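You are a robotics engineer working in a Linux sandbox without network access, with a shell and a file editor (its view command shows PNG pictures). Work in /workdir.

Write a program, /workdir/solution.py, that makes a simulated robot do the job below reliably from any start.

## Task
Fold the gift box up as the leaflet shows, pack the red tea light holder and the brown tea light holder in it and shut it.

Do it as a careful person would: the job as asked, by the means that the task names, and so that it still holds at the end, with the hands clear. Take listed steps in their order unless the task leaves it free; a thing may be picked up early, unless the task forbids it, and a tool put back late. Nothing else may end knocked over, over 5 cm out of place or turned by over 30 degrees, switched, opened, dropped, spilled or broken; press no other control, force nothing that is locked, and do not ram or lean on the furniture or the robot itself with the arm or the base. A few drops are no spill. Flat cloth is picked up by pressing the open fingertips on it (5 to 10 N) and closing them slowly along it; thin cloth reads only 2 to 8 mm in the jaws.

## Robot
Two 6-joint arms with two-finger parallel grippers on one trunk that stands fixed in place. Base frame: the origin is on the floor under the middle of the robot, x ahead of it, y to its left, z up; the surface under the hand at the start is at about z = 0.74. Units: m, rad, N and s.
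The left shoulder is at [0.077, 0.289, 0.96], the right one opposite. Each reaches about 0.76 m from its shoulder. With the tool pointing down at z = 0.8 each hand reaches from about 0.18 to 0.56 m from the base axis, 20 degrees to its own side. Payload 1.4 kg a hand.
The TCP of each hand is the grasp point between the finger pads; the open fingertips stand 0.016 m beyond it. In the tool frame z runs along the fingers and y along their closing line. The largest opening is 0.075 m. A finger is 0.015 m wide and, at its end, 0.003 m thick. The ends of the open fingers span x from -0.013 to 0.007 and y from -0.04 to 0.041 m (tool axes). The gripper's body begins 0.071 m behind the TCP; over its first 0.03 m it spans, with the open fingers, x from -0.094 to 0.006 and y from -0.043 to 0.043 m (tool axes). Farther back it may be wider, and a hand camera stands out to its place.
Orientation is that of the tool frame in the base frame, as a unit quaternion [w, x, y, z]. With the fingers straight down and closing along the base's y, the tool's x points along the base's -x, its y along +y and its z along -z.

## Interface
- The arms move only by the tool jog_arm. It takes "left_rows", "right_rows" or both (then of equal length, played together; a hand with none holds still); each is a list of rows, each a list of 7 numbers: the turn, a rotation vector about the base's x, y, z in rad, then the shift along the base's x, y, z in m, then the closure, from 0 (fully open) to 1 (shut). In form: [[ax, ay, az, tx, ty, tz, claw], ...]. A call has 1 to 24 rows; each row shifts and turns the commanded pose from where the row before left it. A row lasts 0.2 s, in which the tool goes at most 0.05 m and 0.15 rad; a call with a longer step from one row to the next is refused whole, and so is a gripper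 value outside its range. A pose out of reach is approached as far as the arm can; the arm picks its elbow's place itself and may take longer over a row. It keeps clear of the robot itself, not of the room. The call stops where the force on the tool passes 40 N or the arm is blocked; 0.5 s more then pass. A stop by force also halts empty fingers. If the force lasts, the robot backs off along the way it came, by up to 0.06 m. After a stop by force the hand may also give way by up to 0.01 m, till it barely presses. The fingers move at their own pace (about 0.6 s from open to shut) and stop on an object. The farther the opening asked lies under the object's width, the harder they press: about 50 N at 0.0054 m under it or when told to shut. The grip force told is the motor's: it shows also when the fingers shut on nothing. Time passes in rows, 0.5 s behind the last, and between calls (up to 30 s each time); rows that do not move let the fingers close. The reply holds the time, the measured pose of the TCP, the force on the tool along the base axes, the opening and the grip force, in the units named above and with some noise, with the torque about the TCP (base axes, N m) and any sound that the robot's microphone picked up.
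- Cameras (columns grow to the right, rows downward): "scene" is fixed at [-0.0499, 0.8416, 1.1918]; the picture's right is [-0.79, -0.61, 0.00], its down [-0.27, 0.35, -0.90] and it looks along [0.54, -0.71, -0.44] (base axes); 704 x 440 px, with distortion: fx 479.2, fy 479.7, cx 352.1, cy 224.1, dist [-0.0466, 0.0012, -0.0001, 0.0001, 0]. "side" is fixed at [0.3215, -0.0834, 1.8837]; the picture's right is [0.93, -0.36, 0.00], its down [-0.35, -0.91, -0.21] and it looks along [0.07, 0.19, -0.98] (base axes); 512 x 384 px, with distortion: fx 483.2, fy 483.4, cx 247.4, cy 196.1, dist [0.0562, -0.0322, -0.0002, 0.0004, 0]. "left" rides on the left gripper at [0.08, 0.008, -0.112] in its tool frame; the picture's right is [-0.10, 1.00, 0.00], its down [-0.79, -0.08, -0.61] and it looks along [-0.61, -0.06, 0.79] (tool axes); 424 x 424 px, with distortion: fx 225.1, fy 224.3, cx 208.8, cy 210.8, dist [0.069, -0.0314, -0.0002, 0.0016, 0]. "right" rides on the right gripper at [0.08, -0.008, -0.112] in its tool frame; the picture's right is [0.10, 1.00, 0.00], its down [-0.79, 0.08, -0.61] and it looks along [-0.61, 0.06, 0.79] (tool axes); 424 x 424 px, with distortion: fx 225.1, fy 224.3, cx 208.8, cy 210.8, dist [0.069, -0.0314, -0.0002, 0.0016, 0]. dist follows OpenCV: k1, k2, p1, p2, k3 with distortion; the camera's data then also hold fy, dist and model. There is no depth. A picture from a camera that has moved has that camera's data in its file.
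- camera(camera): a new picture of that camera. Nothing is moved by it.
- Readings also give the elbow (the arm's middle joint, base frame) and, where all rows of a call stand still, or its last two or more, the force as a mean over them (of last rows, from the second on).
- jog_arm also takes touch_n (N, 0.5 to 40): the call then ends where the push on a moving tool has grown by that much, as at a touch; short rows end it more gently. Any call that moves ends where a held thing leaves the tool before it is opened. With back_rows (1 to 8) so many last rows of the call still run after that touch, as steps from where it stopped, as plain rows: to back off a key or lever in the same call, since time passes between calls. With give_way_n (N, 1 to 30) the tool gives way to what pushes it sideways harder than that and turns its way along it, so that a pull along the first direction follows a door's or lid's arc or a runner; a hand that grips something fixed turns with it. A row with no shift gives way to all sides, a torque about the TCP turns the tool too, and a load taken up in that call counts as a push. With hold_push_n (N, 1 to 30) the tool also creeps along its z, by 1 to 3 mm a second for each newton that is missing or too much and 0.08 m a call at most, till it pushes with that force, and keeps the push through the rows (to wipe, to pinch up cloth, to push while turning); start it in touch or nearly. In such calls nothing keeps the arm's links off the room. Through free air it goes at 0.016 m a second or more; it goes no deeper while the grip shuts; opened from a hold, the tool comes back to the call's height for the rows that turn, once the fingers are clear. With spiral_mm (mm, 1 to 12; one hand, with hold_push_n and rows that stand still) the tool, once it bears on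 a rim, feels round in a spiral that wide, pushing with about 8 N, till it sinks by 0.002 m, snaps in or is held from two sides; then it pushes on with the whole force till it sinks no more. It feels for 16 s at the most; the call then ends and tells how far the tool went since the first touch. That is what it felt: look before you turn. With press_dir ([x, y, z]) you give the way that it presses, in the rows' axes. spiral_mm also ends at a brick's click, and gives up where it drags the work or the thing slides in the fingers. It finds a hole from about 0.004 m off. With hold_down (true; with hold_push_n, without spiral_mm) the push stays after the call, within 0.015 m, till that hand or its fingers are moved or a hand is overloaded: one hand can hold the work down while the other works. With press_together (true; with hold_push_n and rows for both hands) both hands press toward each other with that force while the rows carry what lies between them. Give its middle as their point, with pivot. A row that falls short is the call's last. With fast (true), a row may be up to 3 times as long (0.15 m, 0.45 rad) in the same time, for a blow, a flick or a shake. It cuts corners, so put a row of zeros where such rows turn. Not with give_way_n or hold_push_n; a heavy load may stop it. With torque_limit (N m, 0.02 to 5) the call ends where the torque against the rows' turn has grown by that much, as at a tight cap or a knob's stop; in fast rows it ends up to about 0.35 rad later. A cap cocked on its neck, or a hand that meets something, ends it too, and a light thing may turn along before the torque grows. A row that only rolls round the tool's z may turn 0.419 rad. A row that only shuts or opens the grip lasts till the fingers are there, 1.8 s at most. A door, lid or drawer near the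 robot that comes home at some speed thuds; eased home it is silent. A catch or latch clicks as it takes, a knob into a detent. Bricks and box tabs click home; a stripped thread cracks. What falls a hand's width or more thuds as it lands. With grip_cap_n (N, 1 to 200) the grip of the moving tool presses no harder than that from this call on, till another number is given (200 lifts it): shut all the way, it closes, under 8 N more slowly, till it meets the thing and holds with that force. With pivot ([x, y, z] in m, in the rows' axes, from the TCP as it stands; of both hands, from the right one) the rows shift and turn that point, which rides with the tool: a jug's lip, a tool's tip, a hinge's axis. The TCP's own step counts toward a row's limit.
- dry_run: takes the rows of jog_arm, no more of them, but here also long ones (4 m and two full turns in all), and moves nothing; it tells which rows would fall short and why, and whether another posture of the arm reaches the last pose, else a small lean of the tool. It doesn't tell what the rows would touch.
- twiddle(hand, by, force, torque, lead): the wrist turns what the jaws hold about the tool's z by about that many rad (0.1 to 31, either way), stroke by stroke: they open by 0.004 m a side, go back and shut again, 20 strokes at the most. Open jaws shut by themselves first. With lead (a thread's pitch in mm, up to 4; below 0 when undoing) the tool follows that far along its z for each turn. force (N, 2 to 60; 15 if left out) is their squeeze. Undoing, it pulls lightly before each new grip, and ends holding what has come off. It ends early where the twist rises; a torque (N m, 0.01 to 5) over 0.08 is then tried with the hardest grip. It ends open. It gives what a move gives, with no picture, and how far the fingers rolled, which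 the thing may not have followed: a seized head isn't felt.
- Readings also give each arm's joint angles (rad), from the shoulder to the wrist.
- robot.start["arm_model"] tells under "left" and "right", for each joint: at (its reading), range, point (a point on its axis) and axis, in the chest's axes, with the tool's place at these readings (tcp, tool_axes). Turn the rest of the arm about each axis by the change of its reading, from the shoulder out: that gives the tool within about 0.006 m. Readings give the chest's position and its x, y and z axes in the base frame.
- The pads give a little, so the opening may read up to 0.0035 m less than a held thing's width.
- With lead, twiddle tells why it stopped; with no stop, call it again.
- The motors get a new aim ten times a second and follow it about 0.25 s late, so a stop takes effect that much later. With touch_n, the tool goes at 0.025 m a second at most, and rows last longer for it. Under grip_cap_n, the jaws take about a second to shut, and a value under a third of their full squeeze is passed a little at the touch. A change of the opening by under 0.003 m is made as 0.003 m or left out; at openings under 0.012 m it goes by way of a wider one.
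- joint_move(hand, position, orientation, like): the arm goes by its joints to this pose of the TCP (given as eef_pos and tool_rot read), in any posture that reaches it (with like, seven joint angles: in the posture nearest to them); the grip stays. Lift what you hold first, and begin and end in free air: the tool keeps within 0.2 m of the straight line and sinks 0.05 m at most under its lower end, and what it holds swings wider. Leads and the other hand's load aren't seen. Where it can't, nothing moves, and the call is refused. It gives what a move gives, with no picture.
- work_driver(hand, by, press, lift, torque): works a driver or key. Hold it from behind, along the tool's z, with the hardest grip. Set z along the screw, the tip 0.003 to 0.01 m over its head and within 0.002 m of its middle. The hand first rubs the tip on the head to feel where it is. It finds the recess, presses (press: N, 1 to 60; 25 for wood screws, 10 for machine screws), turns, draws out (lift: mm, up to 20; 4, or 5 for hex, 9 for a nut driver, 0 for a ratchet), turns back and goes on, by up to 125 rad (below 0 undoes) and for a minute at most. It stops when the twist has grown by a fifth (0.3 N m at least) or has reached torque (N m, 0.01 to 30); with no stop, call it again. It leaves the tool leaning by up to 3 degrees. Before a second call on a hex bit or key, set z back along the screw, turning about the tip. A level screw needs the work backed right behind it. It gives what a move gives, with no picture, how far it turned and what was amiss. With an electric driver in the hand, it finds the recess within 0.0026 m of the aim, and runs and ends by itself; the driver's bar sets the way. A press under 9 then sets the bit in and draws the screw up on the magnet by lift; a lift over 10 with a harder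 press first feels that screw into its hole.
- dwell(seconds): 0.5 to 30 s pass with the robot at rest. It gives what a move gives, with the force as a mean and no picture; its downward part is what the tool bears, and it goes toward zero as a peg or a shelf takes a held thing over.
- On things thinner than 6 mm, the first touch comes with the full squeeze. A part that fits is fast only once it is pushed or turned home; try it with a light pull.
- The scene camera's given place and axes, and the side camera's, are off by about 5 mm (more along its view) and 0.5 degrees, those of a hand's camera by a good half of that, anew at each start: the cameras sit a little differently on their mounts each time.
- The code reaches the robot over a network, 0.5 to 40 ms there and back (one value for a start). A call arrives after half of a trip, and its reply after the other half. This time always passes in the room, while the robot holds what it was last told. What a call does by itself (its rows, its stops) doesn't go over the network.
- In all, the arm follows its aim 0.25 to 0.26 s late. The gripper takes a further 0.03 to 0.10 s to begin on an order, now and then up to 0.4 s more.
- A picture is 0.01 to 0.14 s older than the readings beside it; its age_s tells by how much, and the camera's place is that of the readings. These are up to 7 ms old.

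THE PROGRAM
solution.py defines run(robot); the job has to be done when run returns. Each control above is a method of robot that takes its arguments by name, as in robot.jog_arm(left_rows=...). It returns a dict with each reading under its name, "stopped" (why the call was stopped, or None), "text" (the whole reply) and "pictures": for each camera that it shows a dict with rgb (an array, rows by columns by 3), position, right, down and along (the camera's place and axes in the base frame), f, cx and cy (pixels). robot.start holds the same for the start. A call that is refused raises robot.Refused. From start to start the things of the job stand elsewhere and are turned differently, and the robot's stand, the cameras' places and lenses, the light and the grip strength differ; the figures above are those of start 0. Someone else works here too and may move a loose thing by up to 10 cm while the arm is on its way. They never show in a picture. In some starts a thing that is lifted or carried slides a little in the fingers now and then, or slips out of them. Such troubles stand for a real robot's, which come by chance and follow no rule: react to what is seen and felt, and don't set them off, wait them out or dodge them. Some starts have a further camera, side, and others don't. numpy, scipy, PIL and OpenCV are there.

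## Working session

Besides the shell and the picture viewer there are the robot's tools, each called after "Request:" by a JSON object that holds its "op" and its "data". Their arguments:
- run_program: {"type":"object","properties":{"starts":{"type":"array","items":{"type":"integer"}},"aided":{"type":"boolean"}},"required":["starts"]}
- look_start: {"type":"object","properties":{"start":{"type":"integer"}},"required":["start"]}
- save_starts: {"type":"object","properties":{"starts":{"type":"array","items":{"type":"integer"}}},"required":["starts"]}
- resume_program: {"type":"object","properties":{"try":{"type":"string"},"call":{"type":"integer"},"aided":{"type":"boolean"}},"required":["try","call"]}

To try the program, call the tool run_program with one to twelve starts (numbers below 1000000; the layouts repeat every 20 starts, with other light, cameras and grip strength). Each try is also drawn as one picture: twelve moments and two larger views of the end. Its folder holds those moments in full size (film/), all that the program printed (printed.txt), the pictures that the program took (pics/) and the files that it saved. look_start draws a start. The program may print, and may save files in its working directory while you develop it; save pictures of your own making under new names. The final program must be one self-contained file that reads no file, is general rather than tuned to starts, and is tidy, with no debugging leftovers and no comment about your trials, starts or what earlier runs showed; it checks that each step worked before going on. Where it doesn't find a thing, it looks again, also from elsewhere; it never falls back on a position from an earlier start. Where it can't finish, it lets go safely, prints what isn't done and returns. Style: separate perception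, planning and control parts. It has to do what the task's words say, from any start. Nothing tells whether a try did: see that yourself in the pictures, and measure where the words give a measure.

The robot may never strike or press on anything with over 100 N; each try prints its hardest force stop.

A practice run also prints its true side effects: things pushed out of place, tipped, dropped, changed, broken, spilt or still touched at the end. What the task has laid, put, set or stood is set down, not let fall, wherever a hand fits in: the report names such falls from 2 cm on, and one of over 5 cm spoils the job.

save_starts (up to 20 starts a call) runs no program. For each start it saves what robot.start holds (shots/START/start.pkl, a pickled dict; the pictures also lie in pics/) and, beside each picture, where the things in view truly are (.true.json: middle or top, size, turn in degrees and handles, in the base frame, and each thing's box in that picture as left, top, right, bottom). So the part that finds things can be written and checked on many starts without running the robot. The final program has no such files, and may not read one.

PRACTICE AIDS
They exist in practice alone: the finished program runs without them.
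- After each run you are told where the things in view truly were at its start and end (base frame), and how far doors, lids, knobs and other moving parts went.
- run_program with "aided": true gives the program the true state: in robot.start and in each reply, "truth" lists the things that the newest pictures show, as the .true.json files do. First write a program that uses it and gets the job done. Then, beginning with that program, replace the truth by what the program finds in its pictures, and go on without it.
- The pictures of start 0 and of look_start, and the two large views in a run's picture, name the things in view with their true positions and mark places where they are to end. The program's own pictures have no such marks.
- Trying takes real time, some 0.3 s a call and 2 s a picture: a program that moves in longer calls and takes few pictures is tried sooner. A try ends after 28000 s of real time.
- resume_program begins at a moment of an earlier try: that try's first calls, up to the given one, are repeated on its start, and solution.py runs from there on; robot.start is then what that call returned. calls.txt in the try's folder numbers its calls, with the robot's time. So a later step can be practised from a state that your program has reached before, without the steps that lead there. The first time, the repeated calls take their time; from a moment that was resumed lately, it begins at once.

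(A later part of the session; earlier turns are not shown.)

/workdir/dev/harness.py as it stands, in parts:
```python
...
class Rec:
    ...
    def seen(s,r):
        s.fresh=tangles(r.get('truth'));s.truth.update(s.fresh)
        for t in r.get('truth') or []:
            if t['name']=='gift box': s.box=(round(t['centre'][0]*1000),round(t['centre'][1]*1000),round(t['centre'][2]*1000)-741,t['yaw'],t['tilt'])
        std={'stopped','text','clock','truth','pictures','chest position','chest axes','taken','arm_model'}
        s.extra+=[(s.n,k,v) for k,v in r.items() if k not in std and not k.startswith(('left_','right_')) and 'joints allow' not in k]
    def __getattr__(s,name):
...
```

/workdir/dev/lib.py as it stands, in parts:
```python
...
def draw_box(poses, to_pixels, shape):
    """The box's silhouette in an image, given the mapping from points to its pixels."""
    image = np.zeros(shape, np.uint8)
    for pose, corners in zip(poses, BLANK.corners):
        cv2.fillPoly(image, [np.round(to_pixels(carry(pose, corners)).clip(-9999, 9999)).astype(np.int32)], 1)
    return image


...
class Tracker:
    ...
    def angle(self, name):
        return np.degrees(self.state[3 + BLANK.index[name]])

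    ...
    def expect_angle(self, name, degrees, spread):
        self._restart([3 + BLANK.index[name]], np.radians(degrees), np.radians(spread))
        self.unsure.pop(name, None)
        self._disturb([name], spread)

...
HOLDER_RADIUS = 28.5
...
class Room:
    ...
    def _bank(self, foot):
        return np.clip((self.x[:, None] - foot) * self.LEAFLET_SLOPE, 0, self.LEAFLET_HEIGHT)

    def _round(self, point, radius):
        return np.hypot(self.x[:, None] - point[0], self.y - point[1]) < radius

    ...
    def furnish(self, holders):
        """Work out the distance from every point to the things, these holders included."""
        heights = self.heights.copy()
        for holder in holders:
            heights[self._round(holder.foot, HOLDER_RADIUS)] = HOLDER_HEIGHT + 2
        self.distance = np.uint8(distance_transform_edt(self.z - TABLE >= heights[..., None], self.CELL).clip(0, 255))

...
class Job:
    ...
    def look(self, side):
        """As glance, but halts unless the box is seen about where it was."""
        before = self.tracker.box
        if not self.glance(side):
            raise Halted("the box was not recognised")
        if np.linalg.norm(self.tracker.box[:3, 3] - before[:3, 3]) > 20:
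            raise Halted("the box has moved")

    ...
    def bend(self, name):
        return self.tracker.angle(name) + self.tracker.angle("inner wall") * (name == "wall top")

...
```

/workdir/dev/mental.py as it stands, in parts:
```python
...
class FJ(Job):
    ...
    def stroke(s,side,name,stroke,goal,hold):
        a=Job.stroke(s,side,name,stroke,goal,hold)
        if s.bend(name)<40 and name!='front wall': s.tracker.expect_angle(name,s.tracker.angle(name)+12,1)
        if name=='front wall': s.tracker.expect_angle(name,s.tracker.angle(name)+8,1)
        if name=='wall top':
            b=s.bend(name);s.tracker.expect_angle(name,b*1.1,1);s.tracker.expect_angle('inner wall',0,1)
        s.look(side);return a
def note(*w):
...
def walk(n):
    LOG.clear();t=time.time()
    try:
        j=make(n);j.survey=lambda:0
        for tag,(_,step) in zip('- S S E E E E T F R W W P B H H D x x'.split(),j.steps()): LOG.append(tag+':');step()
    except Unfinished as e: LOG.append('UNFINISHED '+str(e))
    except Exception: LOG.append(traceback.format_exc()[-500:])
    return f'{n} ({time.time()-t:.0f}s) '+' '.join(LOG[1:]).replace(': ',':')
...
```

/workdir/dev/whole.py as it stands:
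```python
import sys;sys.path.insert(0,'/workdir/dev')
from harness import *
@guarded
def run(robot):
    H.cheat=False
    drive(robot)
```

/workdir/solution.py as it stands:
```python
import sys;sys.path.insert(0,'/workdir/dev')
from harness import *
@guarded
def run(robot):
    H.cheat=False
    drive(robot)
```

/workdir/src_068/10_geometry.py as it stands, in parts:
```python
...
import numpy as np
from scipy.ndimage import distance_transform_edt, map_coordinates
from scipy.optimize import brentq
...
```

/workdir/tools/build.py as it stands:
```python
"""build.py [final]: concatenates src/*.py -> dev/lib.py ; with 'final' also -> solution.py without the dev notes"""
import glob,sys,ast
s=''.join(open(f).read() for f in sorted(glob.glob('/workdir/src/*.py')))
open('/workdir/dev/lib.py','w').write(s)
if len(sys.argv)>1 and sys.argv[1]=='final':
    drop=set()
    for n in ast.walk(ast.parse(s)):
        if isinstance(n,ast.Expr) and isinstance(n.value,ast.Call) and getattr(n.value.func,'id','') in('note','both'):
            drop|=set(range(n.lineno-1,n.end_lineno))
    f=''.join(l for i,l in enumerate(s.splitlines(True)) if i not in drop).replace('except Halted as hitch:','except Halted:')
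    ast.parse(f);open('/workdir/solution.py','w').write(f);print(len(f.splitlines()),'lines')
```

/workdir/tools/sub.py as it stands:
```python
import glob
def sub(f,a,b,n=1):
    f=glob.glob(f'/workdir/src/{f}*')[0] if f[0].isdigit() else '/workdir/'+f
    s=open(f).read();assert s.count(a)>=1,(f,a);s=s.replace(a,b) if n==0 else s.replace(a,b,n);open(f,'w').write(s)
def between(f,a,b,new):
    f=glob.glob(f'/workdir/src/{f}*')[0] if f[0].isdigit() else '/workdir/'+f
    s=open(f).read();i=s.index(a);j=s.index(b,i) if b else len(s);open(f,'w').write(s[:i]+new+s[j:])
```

View /workdir/view/a.png

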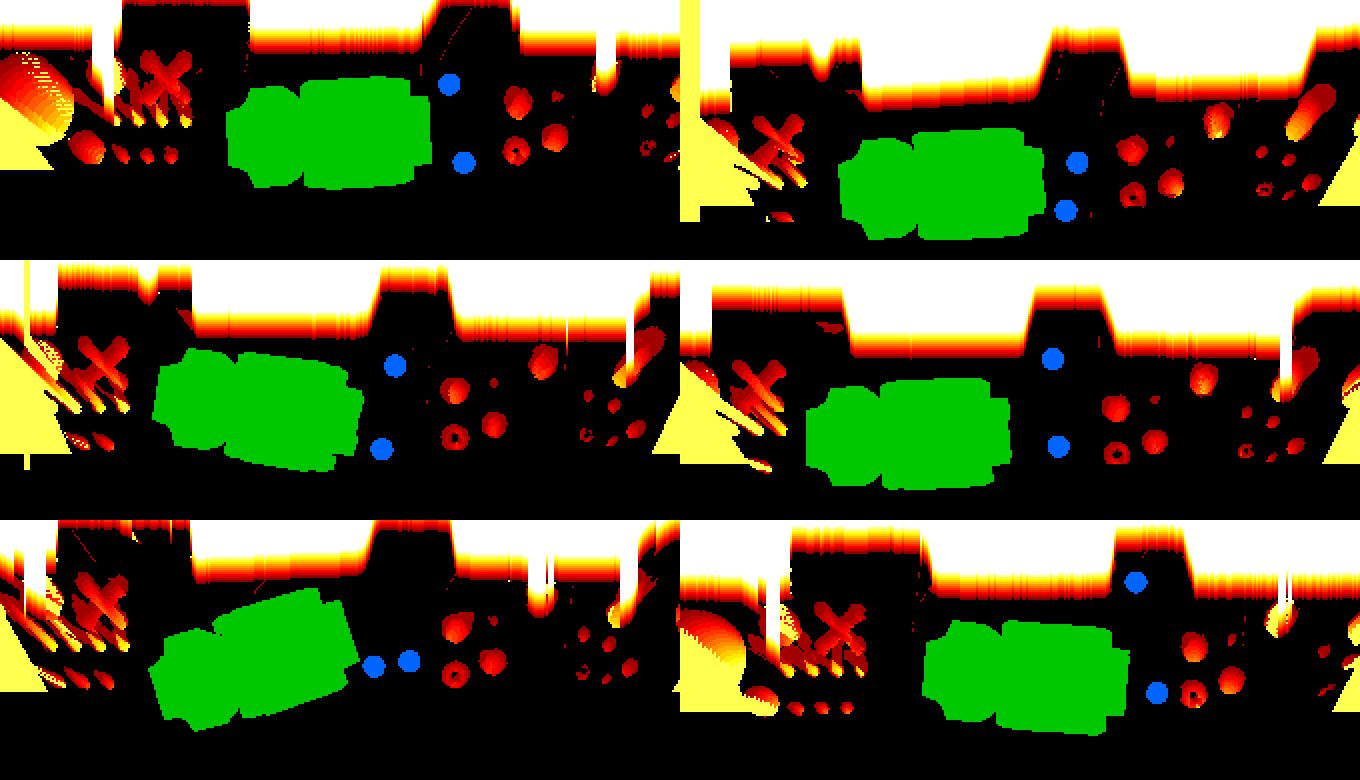

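```bash
cd /workdir && export OMP_NUM_THREADS=1 OPENBLAS_NUM_THREADS=1 && PYTHONPATH=tools python3 - <<'E'
from sub import *
between('40','        heights = np.maximum(levels[free.argmax(-1)]','        self.furnish(holders)\n\n    def furnish','''        heights, known = levels[free.argmax(-1)], np.zeros(table.shape, bool)
        self.front = np.percentile(self.x[table.argmax(0)][table.sum(0) > 20], 25)
        for holder in holders:
            known |= self._round(holder.foot, HOLDER_RADIUS + np.where(heights > 30, 17, 32))
        blank = draw_box(poses, lambda p: (p - self.CORNER)[:, 1::-1] / self.CELL, heights.shape)
        known |= binary_dilation(blank, np.ones((5, 5)))
        heights[known] = 0
        first, foot = self.x[(heights == 0).argmax(0)], self.x[::-1][(heights[::-1] == 0).argmax(0)]
        heights = np.maximum(heights, 20 * binary_opening((votes > 0) & ~known, np.ones((3, 3))))
        heights = np.where(self.x[:, None] > foot, self._bank(foot), heights)
        heights[self.x[:, None] < np.clip(first, self.front + 20, self.front + 60)] = 0
        self.heights = heights
''')
E
grep -n "import" src/10_geometry.py; sed -i 's/^from scipy.ndimage import /from scipy.ndimage import binary_dilation, binary_opening, /' src/10_geometry.py; python3 tools/build.py && python3 dev/sv.py 068_start35 068_start27 068_start29 068_start30 068_start26 068_start32; sed -i "s/'- S S E E E E T F R W W P B H H D x x'/'- S S T E E E E R W W P B H H D x x'/" dev/mental.py; python3 - <<'E'
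s=open('/workdir/dev/mental.py').read()
a=s.index("        if s.bend(name)<40 and");b=s.index("        s.look(side);return a")
s=s[:a]+"        if s.bend(name)<40: s.tracker.expect_angle(name,s.tracker.angle(name)+(12 if name!='wall top' else 0),1)\n"+s[b:]
open('/workdir/dev/mental.py','w').write(s)
E
(timeout 400 python3 dev/mental.py 13 > /tmp/m1.txt 2>&1 &) ; timeout 400 python3 dev/mental.py 4; sleep 15; cat /tmp/m1.txt
```

```text
7:import re
8:from contextlib import suppress
9:from copy import deepcopy
10:from dataclasses import dataclass, field, replace
11:from functools import partial
12:from itertools import product
14:import cv2
15:import numpy as np
16:from scipy.ndimage import distance_transform_edt, map_coordinates
17:from scipy.optimize import brentq
18:from scipy.spatial import cKDTree
19:from scipy.spatial.transform import Rotation
068_start35 10 True [335.4 156. ] [375.    6.8] 2.0 223.75 15
068_start27 10 True [247.2 173.8] [247.2 173.7] 3.0 135.0 10
068_start29 10 True [326.7 184.9] [326.7 184.9] -9.0 165.0 11
068_start30 10 True [273.2 258.7] [273.2 258.7] 2.0 140.0 10
068_start26 10 True [373.9 199.1] [373.9 199.1] 18.0 220.0 15
068_start32 10 True [312.5 -35.4] [312.5 -35.4] -4.0 170.0 14
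4 (59s) S:l0.8 S:<r0.8 p0 [ 302. -420.]> <r0.5 p0 [ 502. -195.]> [l>348,-1,30] l1.0 T:r0.8 E:r0.8 E:[r>312,-1,15] r0.8 E:[l>330,98,0] l0.8 E:l0.8 R:r0.7 r0.7 W:[l>348,-1,15] l1.0 W:[l>366,197,0] l1.0 P:l0.9 B:[l>366,131,0] l0.4 H:<r0.9 p0 box> H:<r0.8 p-27 box> D:l0.9
13 (65s) S:l0.3 l0.3 l0.3 [l>276,131,15] l0.9 S:<r0.8 p0 [ 277. -420.]> <r0.7 p0 [ 502. -195.]> [l>348,-1,30] l1.0 T:r0.8 E:r0.8 E:[r>312,-1,15] r0.8 E:[l>330,98,0] l0.8 E:l0.8 R:r0.7 r0.7 W:[l>348,-1,15] l1.0 W:[l>366,197,0] l1.0 P:l0.9 B:[l>366,131,0] l0.4 H:<r0.9 p0 box> H:<r0.8 p-27 box> D:l0.9
```

View /workdir/view/a.png

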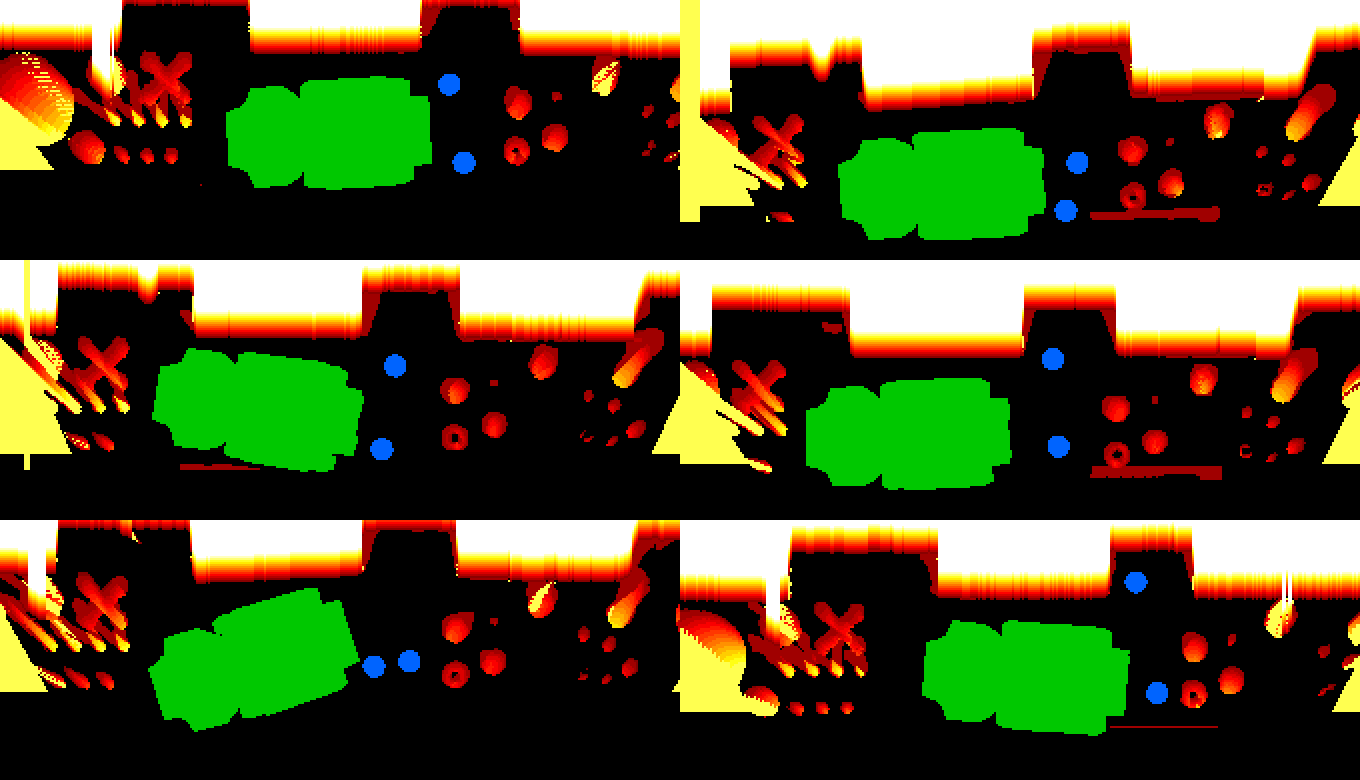

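```bash
cd /workdir && export OMP_NUM_THREADS=1 OPENBLAS_NUM_THREADS=1 && PYTHONPATH=tools python3 - <<'E'
from sub import *
sub('40','''        heights = np.maximum(heights, 20 * binary_opening((votes > 0) & ~known, np.ones((3, 3))))
''','''        known |= (self.x[:, None] < self.front + 100) | (self.x[:, None] > foot - 25)
        heights = np.maximum(heights, 20 * binary_opening((votes > 0) & ~known, np.ones((2, 2))))
''')
E
python3 tools/build.py && python3 dev/sv.py 068_start35 068_start27 068_start29 068_start30 068_start26 068_start32 >/dev/null; python3 -c "
import cv2;a=cv2.imread('view/a.png');cv2.imwrite('view/a.png',cv2.resize(a,None,fx=.75,fy=.75,interpolation=cv2.INTER_AREA))"
```

```text
(no output)
```

View /workdir/view/a.png

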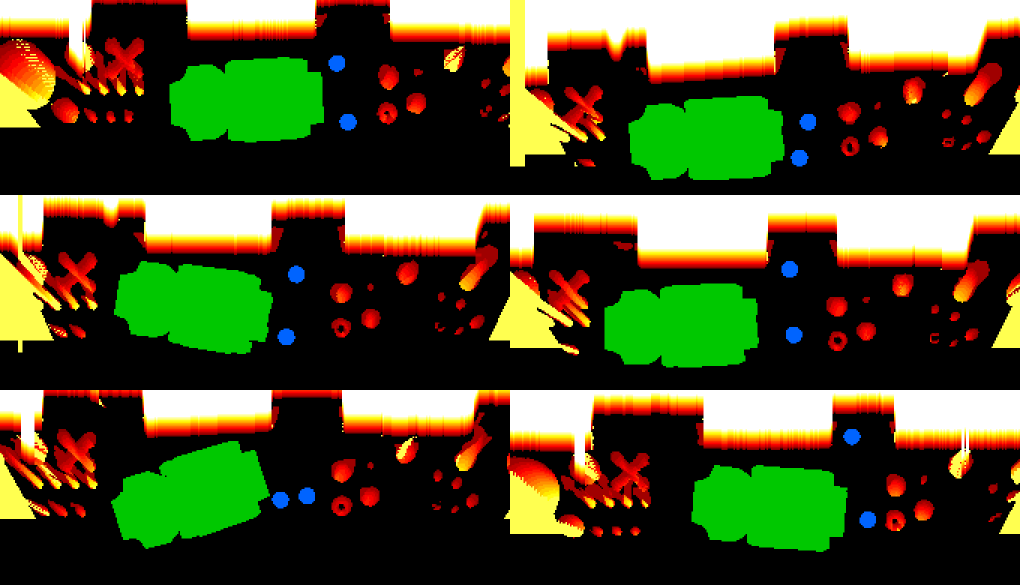

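```bash
cd /workdir && sed -i "s/ w{b.opening(s):.0f} | \"/ w{b.opening(s):.0f} g{b.reply[s+'_grasp_force']:.0f} | \"/; s/'joints allow' not in k\]/'joints allow' not in k and 'head pan' not in k]/" dev/harness.py && grep -c "_grasp_force" dev/harness.py && cp dev/whole.py solution.py
```

```text
1
```

Request:
{"op": "run_program", "data": {"starts": [24,26,27,29,30,32,33,35], "aided": true}}

```text
start 24: the program ran to its end; ended at 913 s after 369 calls; force stops 0; side effects: none; picture: runs/069_start24/film.png
truly, at the start (base frame, m): gift box middle [0.27, 0.182, 0.741], turned 11.0 degrees; tea light holder middle [0.357, -0.089, 0.749], turned -14.0 degrees; gift box inside top [0.27, 0.184, 0.743], turned 11.0 degrees; tea light holder middle [0.524, -0.117, 0.749], turned 139.0 degrees; mill collar middle [0.255, -0.338, 0.748], turned -90.0 degrees; mill knob middle [0.355, -0.338, 0.75], turned -90.0 degrees; mill foot middle [0.405, -0.458, 0.827], turned -90.0 degrees; gift box leaflet middle [0.533, 0.202, 0.887], turned -90.0 degrees; gift box right side middle [0.379, 0.202, 0.741], turned to 0.0 degrees (shut 90.0, open 0.0); pepper mill leaflet middle [0.533, -0.458, 0.887], turned -90.0 degrees; gift box right back ear middle [0.36, 0.306, 0.741], turned to 0.0 degrees (shut 90.0, open 0.0); mill head middle [0.335, -0.243, 0.759], turned -90.0 degrees; gift box back wall middle [0.251, 0.286, 0.741], turned to -0.0 degrees (shut 90.0, open 0.0); maple band middle [0.225, -0.243, 0.746], turned -90.0 degrees; gift box right front ear middle [0.399, 0.097, 0.741], turned to -0.0 degrees (shut 90.0, open 0.0); gift box front wall middle [0.29, 0.078, 0.741], turned to -0.0 degrees (shut 90.0, open 0.0)
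truly, at the end (base frame, m): gift box middle [0.265, 0.179, 0.741], turned 10.0 degrees; tea light holder middle [0.357, -0.089, 0.749], turned -14.0 degrees; gift box inside top [0.265, 0.181, 0.743], turned 10.0 degrees; tea light holder middle [0.524, -0.117, 0.749], turned 139.0 degrees; mill head middle [0.335, -0.243, 0.759], turned -90.0 degrees; gift box right front ear middle [0.375, 0.09, 0.765], turned to -6.9 degrees (shut 90.0, open 0.0); gift box right side middle [0.352, 0.195, 0.766], turned to 85.5 degrees (shut 90.0, open 0.0); gift box right back ear middle [0.337, 0.299, 0.765], turned to -6.9 degrees (shut 90.0, open 0.0); gift box back wall middle [0.246, 0.283, 0.742], turned to 0.0 degrees (shut 90.0, open 0.0); gift box inner wall middle [0.294, 0.021, 0.742], turned to -0.0 degrees (shut 90.0, open 0.0); gift box left back ear middle [0.138, 0.263, 0.742], turned to 0.2 degrees (shut 90.0, open 0.0); mill knob middle [0.355, -0.338, 0.75], turned -90.0 degrees; gift box left side middle [0.156, 0.159, 0.742], turned to 0.2 degrees (shut 90.0, open 0.0); gift box wall top middle [0.289, 0.048, 0.742], turned to -0.0 degrees (shut 90.0, open 0.0); gift box lid middle [0.228, 0.382, 0.742], turned to -0.1 degrees (shut 90.0, open 0.0); gift box front wall middle [0.284, 0.075, 0.742], turned to 0.1 degrees (shut 90.0, open 0.0)
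truly, parts that move: gift box right side turns from 90 (shut) to 0 (open) degrees: 0 at the start, 0 to 143.4 on the way, 85.5 at the end; gift box right back ear turns from 90 (shut) to 0 (open) degrees: 0 at the start, -20.4 to 0.1 on the way, -6.9 at the end; gift box back wall turns from 90 (shut) to 0 (open) degrees: -0 at the start, -0 to 0.3 on the way, 0 at the end; gift box right front ear turns from 90 (shut) to 0 (open) degrees: -0 at the start, -20.5 to -0 on the way, -6.9 at the end; gift box front wall turns from 90 (shut) to 0 (open) degrees: -0 at the start, -0 to 0.2 on the way, 0.1 at the end; gift box left side turns from 90 (shut) to 0 (open) degrees: 0 at the start, 0 to 0.2 on the way, 0.2 at the end; gift box right lid wing turns from 90 (shut) to 0 (open) degrees: 0 at the start, 0 to 0.1 on the way, 0.1 at the end; gift box lid turns from 90 (shut) to 0 (open) degrees: 0 at the start, -0.3 to 0 on the way, -0.1 at the end

start 26: the program ran to its end; ended at 2311 s after 1023 calls; force stops 0; side effects: none; picture: runs/069_start26/film.png
truly, at the start (base frame, m): gift box middle [0.379, 0.205, 0.741], turned 19.0 degrees; tea light holder middle [0.348, -0.036, 0.749], turned 4.0 degrees; gift box inside top [0.379, 0.206, 0.743], turned 19.0 degrees; tea light holder middle [0.361, -0.128, 0.749], turned 15.0 degrees; mill collar middle [0.355, -0.338, 0.748], turned -90.0 degrees; mill foot middle [0.505, -0.458, 0.827], turned -90.0 degrees; mill knob middle [0.455, -0.338, 0.75], turned -90.0 degrees; gift box left side middle [0.274, 0.169, 0.741], turned to 0.0 degrees (shut 90.0, open 0.0); gift box back wall middle [0.346, 0.305, 0.741], turned to -0.0 degrees (shut 90.0, open 0.0); gift box left back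 ear middle [0.241, 0.269, 0.741], turned to 0.0 degrees (shut 90.0, open 0.0); pepper mill leaflet middle [0.633, -0.458, 0.887], turned -90.0 degrees; gift box front wall middle [0.413, 0.104, 0.741], turned to -0.0 degrees (shut 90.0, open 0.0); gift box left front ear middle [0.309, 0.068, 0.741], turned to -0.0 degrees (shut 90.0, open 0.0); mill head middle [0.435, -0.243, 0.759], turned -90.0 degrees; gift box right side middle [0.484, 0.24, 0.741], turned to 0.0 degrees (shut 90.0, open 0.0); maple band middle [0.325, -0.243, 0.746], turned -90.0 degrees
truly, at the end (base frame, m): gift box middle [0.399, 0.1, 0.741], turned 1.0 degrees; tea light holder middle [0.358, 0.101, 0.752], turned 39.0 degrees; gift box inside top [0.399, 0.102, 0.743], turned 1.0 degrees; tea light holder middle [0.435, 0.102, 0.752], turned 90.0 degrees; gift box wall top middle [0.4, 0.022, 0.79], turned to 80.3 degrees (shut 90.0, open 0.0); gift box lid middle [0.399, 0.106, 0.787], turned to 92.9 degrees (shut 90.0, open 0.0); gift box inner wall middle [0.4, 0.026, 0.767], turned to 98.7 degrees (shut 90.0, open 0.0); gift box lid flap middle [0.4, 0.03, 0.765], turned to 87.1 degrees (shut 90.0, open 0.0); gift box front wall middle [0.4, 0.019, 0.766], turned to 89.5 degrees (shut 90.0, open 0.0); gift box right front ear middle [0.458, 0.023, 0.766], turned to 89.6 degrees (shut 90.0, open 0.0); gift box left front ear middle [0.343, 0.021, 0.766], turned to 89.6 degrees (shut 90.0, open 0.0); gift box right lid wing middle [0.48, 0.105, 0.769], turned to 94.7 degrees (shut 90.0, open 0.0); gift box right side middle [0.486, 0.101, 0.766], turned to 89.4 degrees (shut 90.0, open 0.0); gift box left lid wing middle [0.318, 0.103, 0.769], turned to 91.7 degrees (shut 90.0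, open 0.0); gift box left side middle [0.313, 0.099, 0.766], turned to 89.4 degrees (shut 90.0, open 0.0); gift box back wall middle [0.399, 0.183, 0.766], turned to 88.8 degrees (shut 90.0, open 0.0)
truly, parts that move: gift box left side turns from 90 (shut) to 0 (open) degrees: 0 at the start, 0 to 143.4 on the way, 89.4 at the end; gift box back wall turns from 90 (shut) to 0 (open) degrees: -0 at the start, -0.3 to 90.5 on the way, 88.8 at the end; gift box left back ear turns from 90 (shut) to 0 (open) degrees: 0 at the start, -20.5 to 139.7 on the way, 89.5 at the end; gift box front wall turns from 90 (shut) to 0 (open) degrees: -0 at the start, -0.1 to 90.9 on the way, 89.5 at the end; gift box left front ear turns from 90 (shut) to 0 (open) degrees: -0 at the start, -20.5 to 140.6 on the way, 89.6 at the end; gift box right side turns from 90 (shut) to 0 (open) degrees: 0 at the start, 0 to 146.7 on the way, 89.4 at the end; gift box wall top turns from 90 (shut) to 0 (open) degrees: -0 at the start, -0 to 97.1 on the way, 80.3 at the end; gift box right back ear turns from 90 (shut) to 0 (open) degrees: 0 at the start, -27.9 to 139.6 on the way, 89.5 at the end

start 27: the program ran to its end; ended at 2366 s after 993 calls; force stops 0; side effects: none; picture: runs/069_start27/film.png
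truly, at the start (base frame, m): gift box middle [0.27, 0.169, 0.741], turned 1.0 degrees; tea light holder middle [0.193, -0.068, 0.749], turned -67.0 degrees; gift box inside top [0.27, 0.171, 0.743], turned 1.0 degrees; tea light holder middle [0.313, -0.106, 0.749], turned 39.0 degrees; gift box leaflet middle [0.526, 0.208, 0.887], turned -89.0 degrees; gift box inner wall middle [0.272, 0.009, 0.741], turned to 0.0 degrees (shut 90.0, open 0.0); gift box right back ear middle [0.379, 0.275, 0.741], turned to 0.0 degrees (shut 90.0, open 0.0); gift box right side middle [0.38, 0.17, 0.741], turned to 0.0 degrees (shut 90.0, open 0.0); gift box back wall middle [0.269, 0.275, 0.741], turned to -0.0 degrees (shut 90.0, open 0.0); gift box wall top middle [0.271, 0.036, 0.741], turned to -0.0 degrees (shut 90.0, open 0.0); gift box front wall middle [0.271, 0.063, 0.741], turned to -0.0 degrees (shut 90.0, open 0.0); gift box right lid wing middle [0.368, 0.379, 0.741], turned to 0.0 degrees (shut 90.0, open 0.0); gift box left front ear middle [0.16, 0.06, 0.741], turned to -0.0 degrees (shut 90.0, open 0.0); mill head middle [0.335, -0.243, 0.759], turned -90.0 degrees; gift box lid middle [0.267, 0.375, 0.741], turned to 0.0 degrees (shut 90.0, open 0.0); gift box right front ear middle [0.381, 0.063, 0.741], turned to -0.0 degrees (shut 90.0, open 0.0)
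truly, at the end (base frame, m): gift box middle [0.345, 0.119, 0.741], turned 0.0 degrees; tea light holder middle [0.308, 0.123, 0.752], turned -81.0 degrees; gift box inside top [0.345, 0.121, 0.743], turned 0.0 degrees; tea light holder middle [0.376, 0.105, 0.752], turned 148.0 degrees; gift box lid middle [0.345, 0.125, 0.789], turned to 91.0 degrees (shut 90.0, open 0.0); gift box wall top middle [0.345, 0.041, 0.79], turned to 81.8 degrees (shut 90.0, open 0.0); gift box lid flap middle [0.345, 0.048, 0.769], turned to 89.1 degrees (shut 90.0, open 0.0); gift box inner wall middle [0.345, 0.045, 0.767], turned to 97.3 degrees (shut 90.0, open 0.0); gift box right lid wing middle [0.425, 0.121, 0.771], turned to 96.3 degrees (shut 90.0, open 0.0); gift box front wall middle [0.345, 0.038, 0.766], turned to 89.5 degrees (shut 90.0, open 0.0); gift box right side middle [0.432, 0.119, 0.766], turned to 89.2 degrees (shut 90.0, open 0.0); gift box left lid wing middle [0.264, 0.122, 0.771], turned to 91.8 degrees (shut 90.0, open 0.0); gift box right front ear middle [0.402, 0.04, 0.766], turned to 89.6 degrees (shut 90.0, open 0.0); gift box back wall middle [0.346, 0.201, 0.766], turned to 89.4 degrees (shut 90.0, open 0.0); gift box left front ear middle [0.287, 0.041, 0.766], turned to 89.6 degrees (shut 90.0, open 0.0); gift box left side middle [0.258, 0.12, 0.766], turned to 89.2 degrees (shut 90.0, open 0.0)
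truly, parts that move: gift box inner wall turns from 90 (shut) to 0 (open) degrees: 0 at the start, 0 to 109.4 on the way, 97.3 at the end; gift box right back ear turns from 90 (shut) to 0 (open) degrees: 0 at the start, -18.3 to 140.3 on the way, 89.5 at the end; gift box right side turns from 90 (shut) to 0 (open) degrees: 0 at the start, 0 to 142.6 on the way, 89.2 at the end; gift box back wall turns from 90 (shut) to 0 (open) degrees: -0 at the start, -0.6 to 90.5 on the way, 89.4 at the end; gift box wall top turns from 90 (shut) to 0 (open) degrees: -0 at the start, -0 to 97.7 on the way, 81.8 at the end; gift box front wall turns from 90 (shut) to 0 (open) degrees: -0 at the start, -0.2 to 90.8 on the way, 89.5 at the end; gift box right lid wing turns from 90 (shut) to 0 (open) degrees: 0 at the start, 0 to 160.9 on the way, 96.3 at the end; gift box left front ear turns from 90 (shut) to 0 (open) degrees: -0 at the start, -24.7 to 139.9 on the way, 89.6 at the end

start 29: the program ran to its end; ended at 2361 s after 998 calls; force stops 0; side effects: none; picture: runs/069_start29/film.png
truly, at the start (base frame, m): gift box middle [0.334, 0.186, 0.741], turned -8.0 degrees; tea light holder middle [0.246, -0.05, 0.749], turned -122.0 degrees; gift box inside top [0.334, 0.188, 0.743], turned -8.0 degrees; tea light holder middle [0.456, -0.096, 0.749], turned -74.0 degrees; gift box back wall middle [0.348, 0.291, 0.741], turned to -0.0 degrees (shut 90.0, open 0.0); gift box left side middle [0.224, 0.202, 0.741], turned to 0.0 degrees (shut 90.0, open 0.0); gift box left back ear middle [0.239, 0.306, 0.741], turned to 0.0 degrees (shut 90.0, open 0.0); gift box inner wall middle [0.311, 0.028, 0.741], turned to 0.0 degrees (shut 90.0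, open 0.0); gift box right side middle [0.443, 0.171, 0.741], turned to 0.0 degrees (shut 90.0, open 0.0); mill head middle [0.385, -0.243, 0.759], turned -90.0 degrees; gift box right back ear middle [0.458, 0.275, 0.741], turned to 0.0 degrees (shut 90.0, open 0.0); gift box wall top middle [0.315, 0.054, 0.741], turned to -0.0 degrees (shut 90.0, open 0.0); gift box front wall middle [0.319, 0.082, 0.741], turned to -0.0 degrees (shut 90.0, open 0.0); maple band middle [0.275, -0.243, 0.746], turned -90.0 degrees; gift box lid middle [0.362, 0.391, 0.741], turned to 0.0 degrees (shut 90.0, open 0.0); gift box leaflet middle [0.582, 0.202, 0.887], turned -90.0 degrees
truly, at the end (base frame, m): gift box middle [0.394, 0.065, 0.741], turned 0.0 degrees; tea light holder middle [0.351, 0.067, 0.752], turned 27.0 degrees; gift box inside top [0.394, 0.067, 0.743], turned 0.0 degrees; tea light holder middle [0.431, 0.066, 0.752], turned 151.0 degrees; gift box back wall middle [0.394, 0.147, 0.766], turned to 89.3 degrees (shut 90.0, open 0.0); gift box right back ear middle [0.453, 0.144, 0.766], turned to 89.5 degrees (shut 90.0, open 0.0); gift box left back ear middle [0.334, 0.143, 0.766], turned to 89.5 degrees (shut 90.0, open 0.0); gift box lid middle [0.394, 0.07, 0.79], turned to 90.4 degrees (shut 90.0, open 0.0); gift box leaflet middle [0.582, 0.202, 0.887], turned -90.0 degrees; gift box right lid wing middle [0.474, 0.068, 0.771], turned to 95.2 degrees (shut 90.0, open 0.0); gift box right side middle [0.481, 0.065, 0.766], turned to 89.1 degrees (shut 90.0, open 0.0); gift box left lid wing middle [0.313, 0.067, 0.771], turned to 94.2 degrees (shut 90.0, open 0.0); gift box left side middle [0.307, 0.065, 0.766], turned to 89.1 degrees (shut 90.0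, open 0.0); gift box wall top middle [0.394, -0.014, 0.79], turned to 82.0 degrees (shut 90.0, open 0.0); gift box lid flap middle [0.394, -0.006, 0.771], turned to 89.6 degrees (shut 90.0, open 0.0); gift box inner wall middle [0.394, -0.01, 0.767], turned to 97.1 degrees (shut 90.0, open 0.0)
truly, parts that move: gift box back wall turns from 90 (shut) to 0 (open) degrees: -0 at the start, -1.1 to 90.5 on the way, 89.3 at the end; gift box left side turns from 90 (shut) to 0 (open) degrees: 0 at the start, 0 to 142.7 on the way, 89.1 at the end; gift box left back ear turns from 90 (shut) to 0 (open) degrees: 0 at the start, -18.7 to 139.4 on the way, 89.5 at the end; gift box inner wall turns from 90 (shut) to 0 (open) degrees: 0 at the start, 0 to 109.4 on the way, 97.1 at the end; gift box right side turns from 90 (shut) to 0 (open) degrees: 0 at the start, 0 to 142.8 on the way, 89.1 at the end; gift box right back ear turns from 90 (shut) to 0 (open) degrees: 0 at the start, -14.3 to 139.9 on the way, 89.5 at the end; gift box wall top turns from 90 (shut) to 0 (open) degrees: -0 at the start, -0 to 97.5 on the way, 82 at the end; gift box front wall turns from 90 (shut) to 0 (open) degrees: -0 at the start, -0.2 to 91.1 on the way, 89.5 at the end

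start 30: the program ran to its end; ended at 1503 s after 707 calls; force stops 0; side effects: none; picture: runs/069_start30/film.png
truly, at the start (base frame, m): gift box middle [0.28, 0.261, 0.741], turned 2.0 degrees; tea light holder middle [0.249, -0.044, 0.749], turned -63.0 degrees; gift box inside top [0.28, 0.263, 0.743], turned 2.0 degrees; tea light holder middle [0.464, -0.034, 0.749], turned 18.0 degrees; pepper mill leaflet middle [0.533, -0.408, 0.887], turned -90.0 degrees; mill foot middle [0.405, -0.408, 0.827], turned -90.0 degrees; mill knob middle [0.355, -0.288, 0.75], turned -90.0 degrees; mill collar middle [0.255, -0.288, 0.748], turned -90.0 degrees; gift box back wall middle [0.277, 0.367, 0.741], turned to -0.0 degrees (shut 90.0, open 0.0); gift box right back ear middle [0.388, 0.369, 0.741], turned to 0.0 degrees (shut 90.0, open 0.0); gift box lid middle [0.275, 0.467, 0.741], turned to 0.0 degrees (shut 90.0, open 0.0); mill barrel middle [0.39, -0.613, 0.775], turned -90.0 degrees; mill head middle [0.335, -0.193, 0.759], turned -90.0 degrees; gift box right lid wing middle [0.375, 0.473, 0.741], turned to 0.0 degrees (shut 90.0, open 0.0); gift box leaflet middle [0.533, 0.252, 0.887], turned -90.0 degrees; gift box left back ear middle [0.167, 0.363, 0.741], turned to 0.0 degrees (shut 90.0, open 0.0)
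truly, at the end (base frame, m): gift box middle [0.309, 0.143, 0.741], turned 0.0 degrees; tea light holder middle [0.261, -0.395, 0.749], turned -93.0 degrees; gift box inside top [0.309, 0.144, 0.743], turned 0.0 degrees; tea light holder middle [0.334, -0.345, 0.749], turned -177.0 degrees; gift box inner wall middle [0.309, 0.053, 0.795], turned to 72.9 degrees (shut 90.0, open 0.0); gift box right side middle [0.397, 0.143, 0.766], turned to 85.3 degrees (shut 90.0, open 0.0); gift box wall top middle [0.309, 0.031, 0.783], turned to 32.3 degrees (shut 90.0, open 0.0); gift box right front ear middle [0.369, 0.061, 0.768], turned to 83.7 degrees (shut 90.0, open 0.0); gift box right back ear middle [0.37, 0.224, 0.768], turned to 83.1 degrees (shut 90.0, open 0.0); gift box front wall middle [0.309, 0.046, 0.761], turned to 52.1 degrees (shut 90.0, open 0.0); gift box left front ear middle [0.249, 0.061, 0.768], turned to 83.2 degrees (shut 90.0, open 0.0); gift box left side middle [0.22, 0.142, 0.766], turned to 84.0 degrees (shut 90.0, open 0.0); gift box left back ear middle [0.246, 0.224, 0.768], turned to 83.0 degrees (shut 90.0, open 0.0); gift box back wall middle [0.309, 0.248, 0.742], turned to 0.2 degrees (shut 90.0, open 0.0); gift box leaflet middle [0.533, 0.252, 0.887], turned -90.0 degrees; mill barrel middle [0.39, -0.613, 0.775], turned -90.0 degrees
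truly, parts that move: gift box back wall turns from 90 (shut) to 0 (open) degrees: -0 at the start, -0.6 to 0.5 on the way, 0.2 at the end; gift box right back ear turns from 90 (shut) to 0 (open) degrees: 0 at the start, -17.7 to 140.3 on the way, 83.1 at the end; gift box lid turns from 90 (shut) to 0 (open) degrees: 0 at the start, -0.5 to 0.3 on the way, -0.2 at the end; gift box right lid wing turns from 90 (shut) to 0 (open) degrees: 0 at the start, 0 to 0.2 on the way, 0.1 at the end; gift box left back ear turns from 90 (shut) to 0 (open) degrees: 0 at the start, -14.3 to 140.1 on the way, 83 at the end; gift box right side turns from 90 (shut) to 0 (open) degrees: 0 at the start, 0 to 142.3 on the way, 85.3 at the end; gift box left lid wing turns from 90 (shut) to 0 (open) degrees: 0 at the start, 0 to 0.4 on the way, 0.2 at the end; gift box lid flap turns from 90 (shut) to 0 (open) degrees: 0 at the start, 0 to 0.1 on the way, 0 at the end

start 32: the program ran to its end; ended at 1463 s after 650 calls; force stops 0; side effects: none; picture: runs/069_start32/film.png
truly, at the start (base frame, m): gift box middle [0.321, -0.036, 0.741], turned -5.0 degrees; tea light holder middle [0.281, -0.3, 0.749], turned -21.0 degrees; gift box inside top [0.321, -0.035, 0.743], turned -5.0 degrees; tea light holder middle [0.558, -0.246, 0.749], turned -75.0 degrees; gift box left side middle [0.211, -0.028, 0.741], turned to 0.0 degrees (shut 90.0, open 0.0); gift box back wall middle [0.329, 0.069, 0.741], turned to -0.0 degrees (shut 90.0, open 0.0); gift box left back ear middle [0.219, 0.077, 0.741], turned to 0.0 degrees (shut 90.0, open 0.0); gift box front wall middle [0.313, -0.142, 0.741], turned to -0.0 degrees (shut 90.0, open 0.0); gift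 box left front ear middle [0.202, -0.135, 0.741], turned to -0.0 degrees (shut 90.0, open 0.0); gift box right side middle [0.431, -0.045, 0.741], turned to 0.0 degrees (shut 90.0, open 0.0); gift box right back ear middle [0.439, 0.06, 0.741], turned to 0.0 degrees (shut 90.0, open 0.0); gift box inner wall middle [0.308, -0.196, 0.741], turned to 0.0 degrees (shut 90.0, open 0.0); gift box lid middle [0.337, 0.169, 0.741], turned to 0.0 degrees (shut 90.0, open 0.0); gift box left lid wing middle [0.238, 0.18, 0.741], turned to 0.0 degrees (shut 90.0, open 0.0); gift box wall top middle [0.31, -0.169, 0.741], turned to -0.0 degrees (shut 90.0, open 0.0); mill head middle [0.385, -0.393, 0.759], turned -90.0 degrees
truly, at the end (base frame, m): gift box middle [0.278, 0.074, 0.741], turned -1.0 degrees; tea light holder middle [0.281, -0.3, 0.749], turned -21.0 degrees; gift box inside top [0.278, 0.076, 0.743], turned -1.0 degrees; tea light holder middle [0.558, -0.246, 0.749], turned -75.0 degrees; gift box inner wall middle [0.277, -0.012, 0.791], turned to 61.9 degrees (shut 90.0, open 0.0); gift box wall top middle [0.277, -0.036, 0.783], turned to 54.1 degrees (shut 90.0, open 0.0); gift box left front ear middle [0.219, -0.006, 0.767], turned to 84.7 degrees (shut 90.0, open 0.0); gift box front wall middle [0.277, -0.022, 0.761], turned to 52.3 degrees (shut 90.0, open 0.0); gift box left side middle [0.19, 0.075, 0.766], turned to 86.5 degrees (shut 90.0, open 0.0); gift box right front ear middle [0.336, -0.007, 0.767], turned to 85.1 degrees (shut 90.0, open 0.0); mill collar middle [0.305, -0.488, 0.748], turned -90.0 degrees; gift box right side middle [0.366, 0.073, 0.766], turned to 87.0 degrees (shut 90.0, open 0.0); gift box left back ear middle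 [0.218, 0.156, 0.767], turned to 83.1 degrees (shut 90.0, open 0.0); maple band middle [0.275, -0.393, 0.746], turned -90.0 degrees; mill knob middle [0.405, -0.488, 0.75], turned -90.0 degrees; gift box right back ear middle [0.34, 0.155, 0.767], turned to 82.6 degrees (shut 90.0, open 0.0)
truly, parts that move: gift box left side turns from 90 (shut) to 0 (open) degrees: 0 at the start, 0 to 142.4 on the way, 86.5 at the end; gift box back wall turns from 90 (shut) to 0 (open) degrees: -0 at the start, -0.8 to 2.6 on the way, 0 at the end; gift box left back ear turns from 90 (shut) to 0 (open) degrees: 0 at the start, -17.7 to 140.7 on the way, 83.1 at the end; gift box front wall turns from 90 (shut) to 0 (open) degrees: -0 at the start, -0.2 to 90.8 on the way, 52.3 at the end; gift box left front ear turns from 90 (shut) to 0 (open) degrees: -0 at the start, -17.8 to 140.4 on the way, 84.7 at the end; gift box right side turns from 90 (shut) to 0 (open) degrees: 0 at the start, 0 to 145.5 on the way, 87 at the end; gift box right back ear turns from 90 (shut) to 0 (open) degrees: 0 at the start, -26.3 to 139.8 on the way, 82.6 at the end; gift box inner wall turns from 90 (shut) to 0 (open) degrees: 0 at the start, 0 to 112.3 on the way, 61.9 at the end

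start 33: the program ran to its end; ended at 1932 s after 877 calls; force stops 0; side effects: none; picture: runs/069_start33/film.png
truly, at the start (base frame, m): gift box middle [0.236, 0.131, 0.741], turned 2.0 degrees; tea light holder middle [0.283, -0.149, 0.749], turned -130.0 degrees; gift box inside top [0.236, 0.132, 0.743], turned 2.0 degrees; tea light holder middle [0.451, -0.105, 0.749], turned -72.0 degrees; gift box right side middle [0.346, 0.135, 0.741], turned to 0.0 degrees (shut 90.0, open 0.0); mill foot middle [0.405, -0.458, 0.827], turned -90.0 degrees; gift box right front ear middle [0.35, 0.027, 0.741], turned to -0.0 degrees (shut 90.0, open 0.0); pepper mill leaflet middle [0.533, -0.458, 0.887], turned -90.0 degrees; mill barrel middle [0.39, -0.663, 0.775], turned -90.0 degrees; gift box front wall middle [0.24, 0.025, 0.741], turned to -0.0 degrees (shut 90.0, open 0.0); gift box leaflet middle [0.532, 0.202, 0.887], turned -90.0 degrees; gift box right back ear middle [0.342, 0.24, 0.741], turned to 0.0 degrees (shut 90.0, open 0.0); gift box wall top middle [0.241, -0.002, 0.741], turned to -0.0 degrees (shut 90.0, open 0.0); gift box back wall middle [0.232, 0.236, 0.741], turned to -0.0 degrees (shut 90.0, open 0.0); gift box inner wall middle [0.242, -0.029, 0.741], turned to 0.0 degrees (shut 90.0, open 0.0); mill knob middle [0.355, -0.338, 0.75], turned -90.0 degrees
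truly, at the end (base frame, m): gift box middle [0.303, 0.163, 0.741], turned 0.0 degrees; tea light holder middle [0.227, -0.174, 0.749], turned -132.0 degrees; gift box inside top [0.303, 0.165, 0.743], turned 0.0 degrees; tea light holder middle [0.283, -0.426, 0.749], turned -87.0 degrees; pyramid post middle [0.29, 0.592, 0.8], turned -90.0 degrees; gift box wall top middle [0.303, 0.085, 0.79], turned to 75.4 degrees (shut 90.0, open 0.0); gift box front wall middle [0.303, 0.082, 0.766], turned to 89.6 degrees (shut 90.0, open 0.0); gift box inner wall middle [0.303, 0.089, 0.768], turned to 103.5 degrees (shut 90.0, open 0.0); pyramid post middle [0.29, 0.652, 0.8], turned -90.0 degrees; gift box left front ear middle [0.245, 0.085, 0.766], turned to 89.6 degrees (shut 90.0, open 0.0); gift box lid flap middle [0.303, 0.466, 0.742], turned to 0.0 degrees (shut 90.0, open 0.0); gift box right front ear middle [0.361, 0.085, 0.766], turned to 89.6 degrees (shut 90.0, open 0.0); turned tree middle [0.195, 0.627, 0.765], turned -90.0 degrees; pyramid post middle [0.29, 0.712, 0.8], turned -90.0 degrees; gift box left lid wing middle [0.203, 0.373, 0.742], turned to 0.1 degrees (shut 90.0, open 0.0); gift box lid middle [0.303, 0.37, 0.742], turned to -0.0 degrees (shut 90.0, open 0.0)
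truly, parts that move: gift box right side turns from 90 (shut) to 0 (open) degrees: 0 at the start, 0 to 145.4 on the way, 88.6 at the end; gift box right front ear turns from 90 (shut) to 0 (open) degrees: -0 at the start, -26 to 139.5 on the way, 89.6 at the end; gift box front wall turns from 90 (shut) to 0 (open) degrees: -0 at the start, -0.2 to 90.9 on the way, 89.6 at the end; gift box right back ear turns from 90 (shut) to 0 (open) degrees: 0 at the start, -25.9 to 140.1 on the way, 82.9 at the end; gift box wall top turns from 90 (shut) to 0 (open) degrees: -0 at the start, -0 to 89.9 on the way, 75.4 at the end; gift box back wall turns from 90 (shut) to 0 (open) degrees: -0 at the start, -0.4 to 0.5 on the way, 0 at the end; gift box inner wall turns from 90 (shut) to 0 (open) degrees: 0 at the start, 0 to 112 on the way, 103.5 at the end; gift box left side turns from 90 (shut) to 0 (open) degrees: -0 at the start, -0 to 144.5 on the way, 88.6 at the end

start 35: the program ran to its end; ended at 2008 s after 840 calls; force stops 0; side effects: none; picture: runs/069_start35/film.png
truly, at the start (base frame, m): gift box middle [0.368, 0.016, 0.741], turned 3.0 degrees; tea light holder middle [0.296, -0.259, 0.749], turned -158.0 degrees; gift box inside top [0.368, 0.017, 0.743], turned 3.0 degrees; tea light holder middle [0.489, -0.215, 0.749], turned 74.0 degrees; gift box left side middle [0.257, 0.009, 0.741], turned to 0.0 degrees (shut 90.0, open 0.0); gift box left back ear middle [0.252, 0.114, 0.741], turned to 0.0 degrees (shut 90.0, open 0.0); gift box left front ear middle [0.264, -0.098, 0.741], turned to -0.0 degrees (shut 90.0, open 0.0); gift box front wall middle [0.374, -0.09, 0.741], turned to -0.0 degrees (shut 90.0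, open 0.0); gift box back wall middle [0.362, 0.121, 0.741], turned to -0.0 degrees (shut 90.0, open 0.0); gift box wall top middle [0.376, -0.117, 0.741], turned to -0.0 degrees (shut 90.0, open 0.0); gift box inner wall middle [0.377, -0.144, 0.741], turned to 0.0 degrees (shut 90.0, open 0.0); maple band middle [0.325, -0.393, 0.746], turned -90.0 degrees; gift box left lid wing middle [0.256, 0.219, 0.741], turned to 0.0 degrees (shut 90.0, open 0.0); gift box right side middle [0.478, 0.022, 0.741], turned to 0.0 degrees (shut 90.0, open 0.0); mill head middle [0.435, -0.393, 0.759], turned -90.0 degrees; gift box lid middle [0.356, 0.222, 0.741], turned to 0.0 degrees (shut 90.0, open 0.0)
truly, at the end (base frame, m): gift box middle [0.355, -0.032, 0.741], turned 0.0 degrees; tea light holder middle [0.314, -0.032, 0.752], turned -99.0 degrees; gift box inside top [0.355, -0.03, 0.743], turned 0.0 degrees; tea light holder middle [0.388, -0.029, 0.752], turned -46.0 degrees; gift box lid middle [0.355, -0.027, 0.789], turned to 90.7 degrees (shut 90.0, open 0.0); gift box left lid wing middle [0.274, -0.03, 0.771], turned to 92.9 degrees (shut 90.0, open 0.0); gift box wall top middle [0.355, -0.11, 0.79], turned to 80.4 degrees (shut 90.0, open 0.0); gift box left side middle [0.268, -0.032, 0.766], turned to 89.2 degrees (shut 90.0, open 0.0); gift box back wall middle [0.354, 0.05, 0.766], turned to 89.6 degrees (shut 90.0, open 0.0); gift box left back ear middle [0.294, 0.046, 0.766], turned to 89.6 degrees (shut 90.0, open 0.0); gift box lid flap middle [0.355, -0.103, 0.769], turned to 89.5 degrees (shut 90.0, open 0.0); gift box inner wall middle [0.355, -0.107, 0.767], turned to 98.6 degrees (shut 90.0, open 0.0); gift box right lid wing middle [0.435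, -0.029, 0.771], turned to 95.0 degrees (shut 90.0, open 0.0); gift box left front ear middle [0.298, -0.111, 0.766], turned to 89.6 degrees (shut 90.0, open 0.0); gift box front wall middle [0.355, -0.114, 0.766], turned to 89.5 degrees (shut 90.0, open 0.0); gift box right side middle [0.442, -0.031, 0.766], turned to 89.2 degrees (shut 90.0, open 0.0)
truly, parts that move: gift box left side turns from 90 (shut) to 0 (open) degrees: 0 at the start, 0 to 142.7 on the way, 89.2 at the end; gift box left back ear turns from 90 (shut) to 0 (open) degrees: 0 at the start, -18.6 to 140.3 on the way, 89.6 at the end; gift box left front ear turns from 90 (shut) to 0 (open) degrees: -0 at the start, -18.6 to 139.9 on the way, 89.6 at the end; gift box front wall turns from 90 (shut) to 0 (open) degrees: -0 at the start, -0.2 to 91 on the way, 89.5 at the end; gift box back wall turns from 90 (shut) to 0 (open) degrees: -0 at the start, -0.6 to 90.5 on the way, 89.6 at the end; gift box wall top turns from 90 (shut) to 0 (open) degrees: -0 at the start, -0 to 97.6 on the way, 80.4 at the end; gift box inner wall turns from 90 (shut) to 0 (open) degrees: 0 at the start, 0 to 107.4 on the way, 98.6 at the end; gift box left lid wing turns from 90 (shut) to 0 (open) degrees: 0 at the start, 0 to 157.9 on the way, 92.9 at the end
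```

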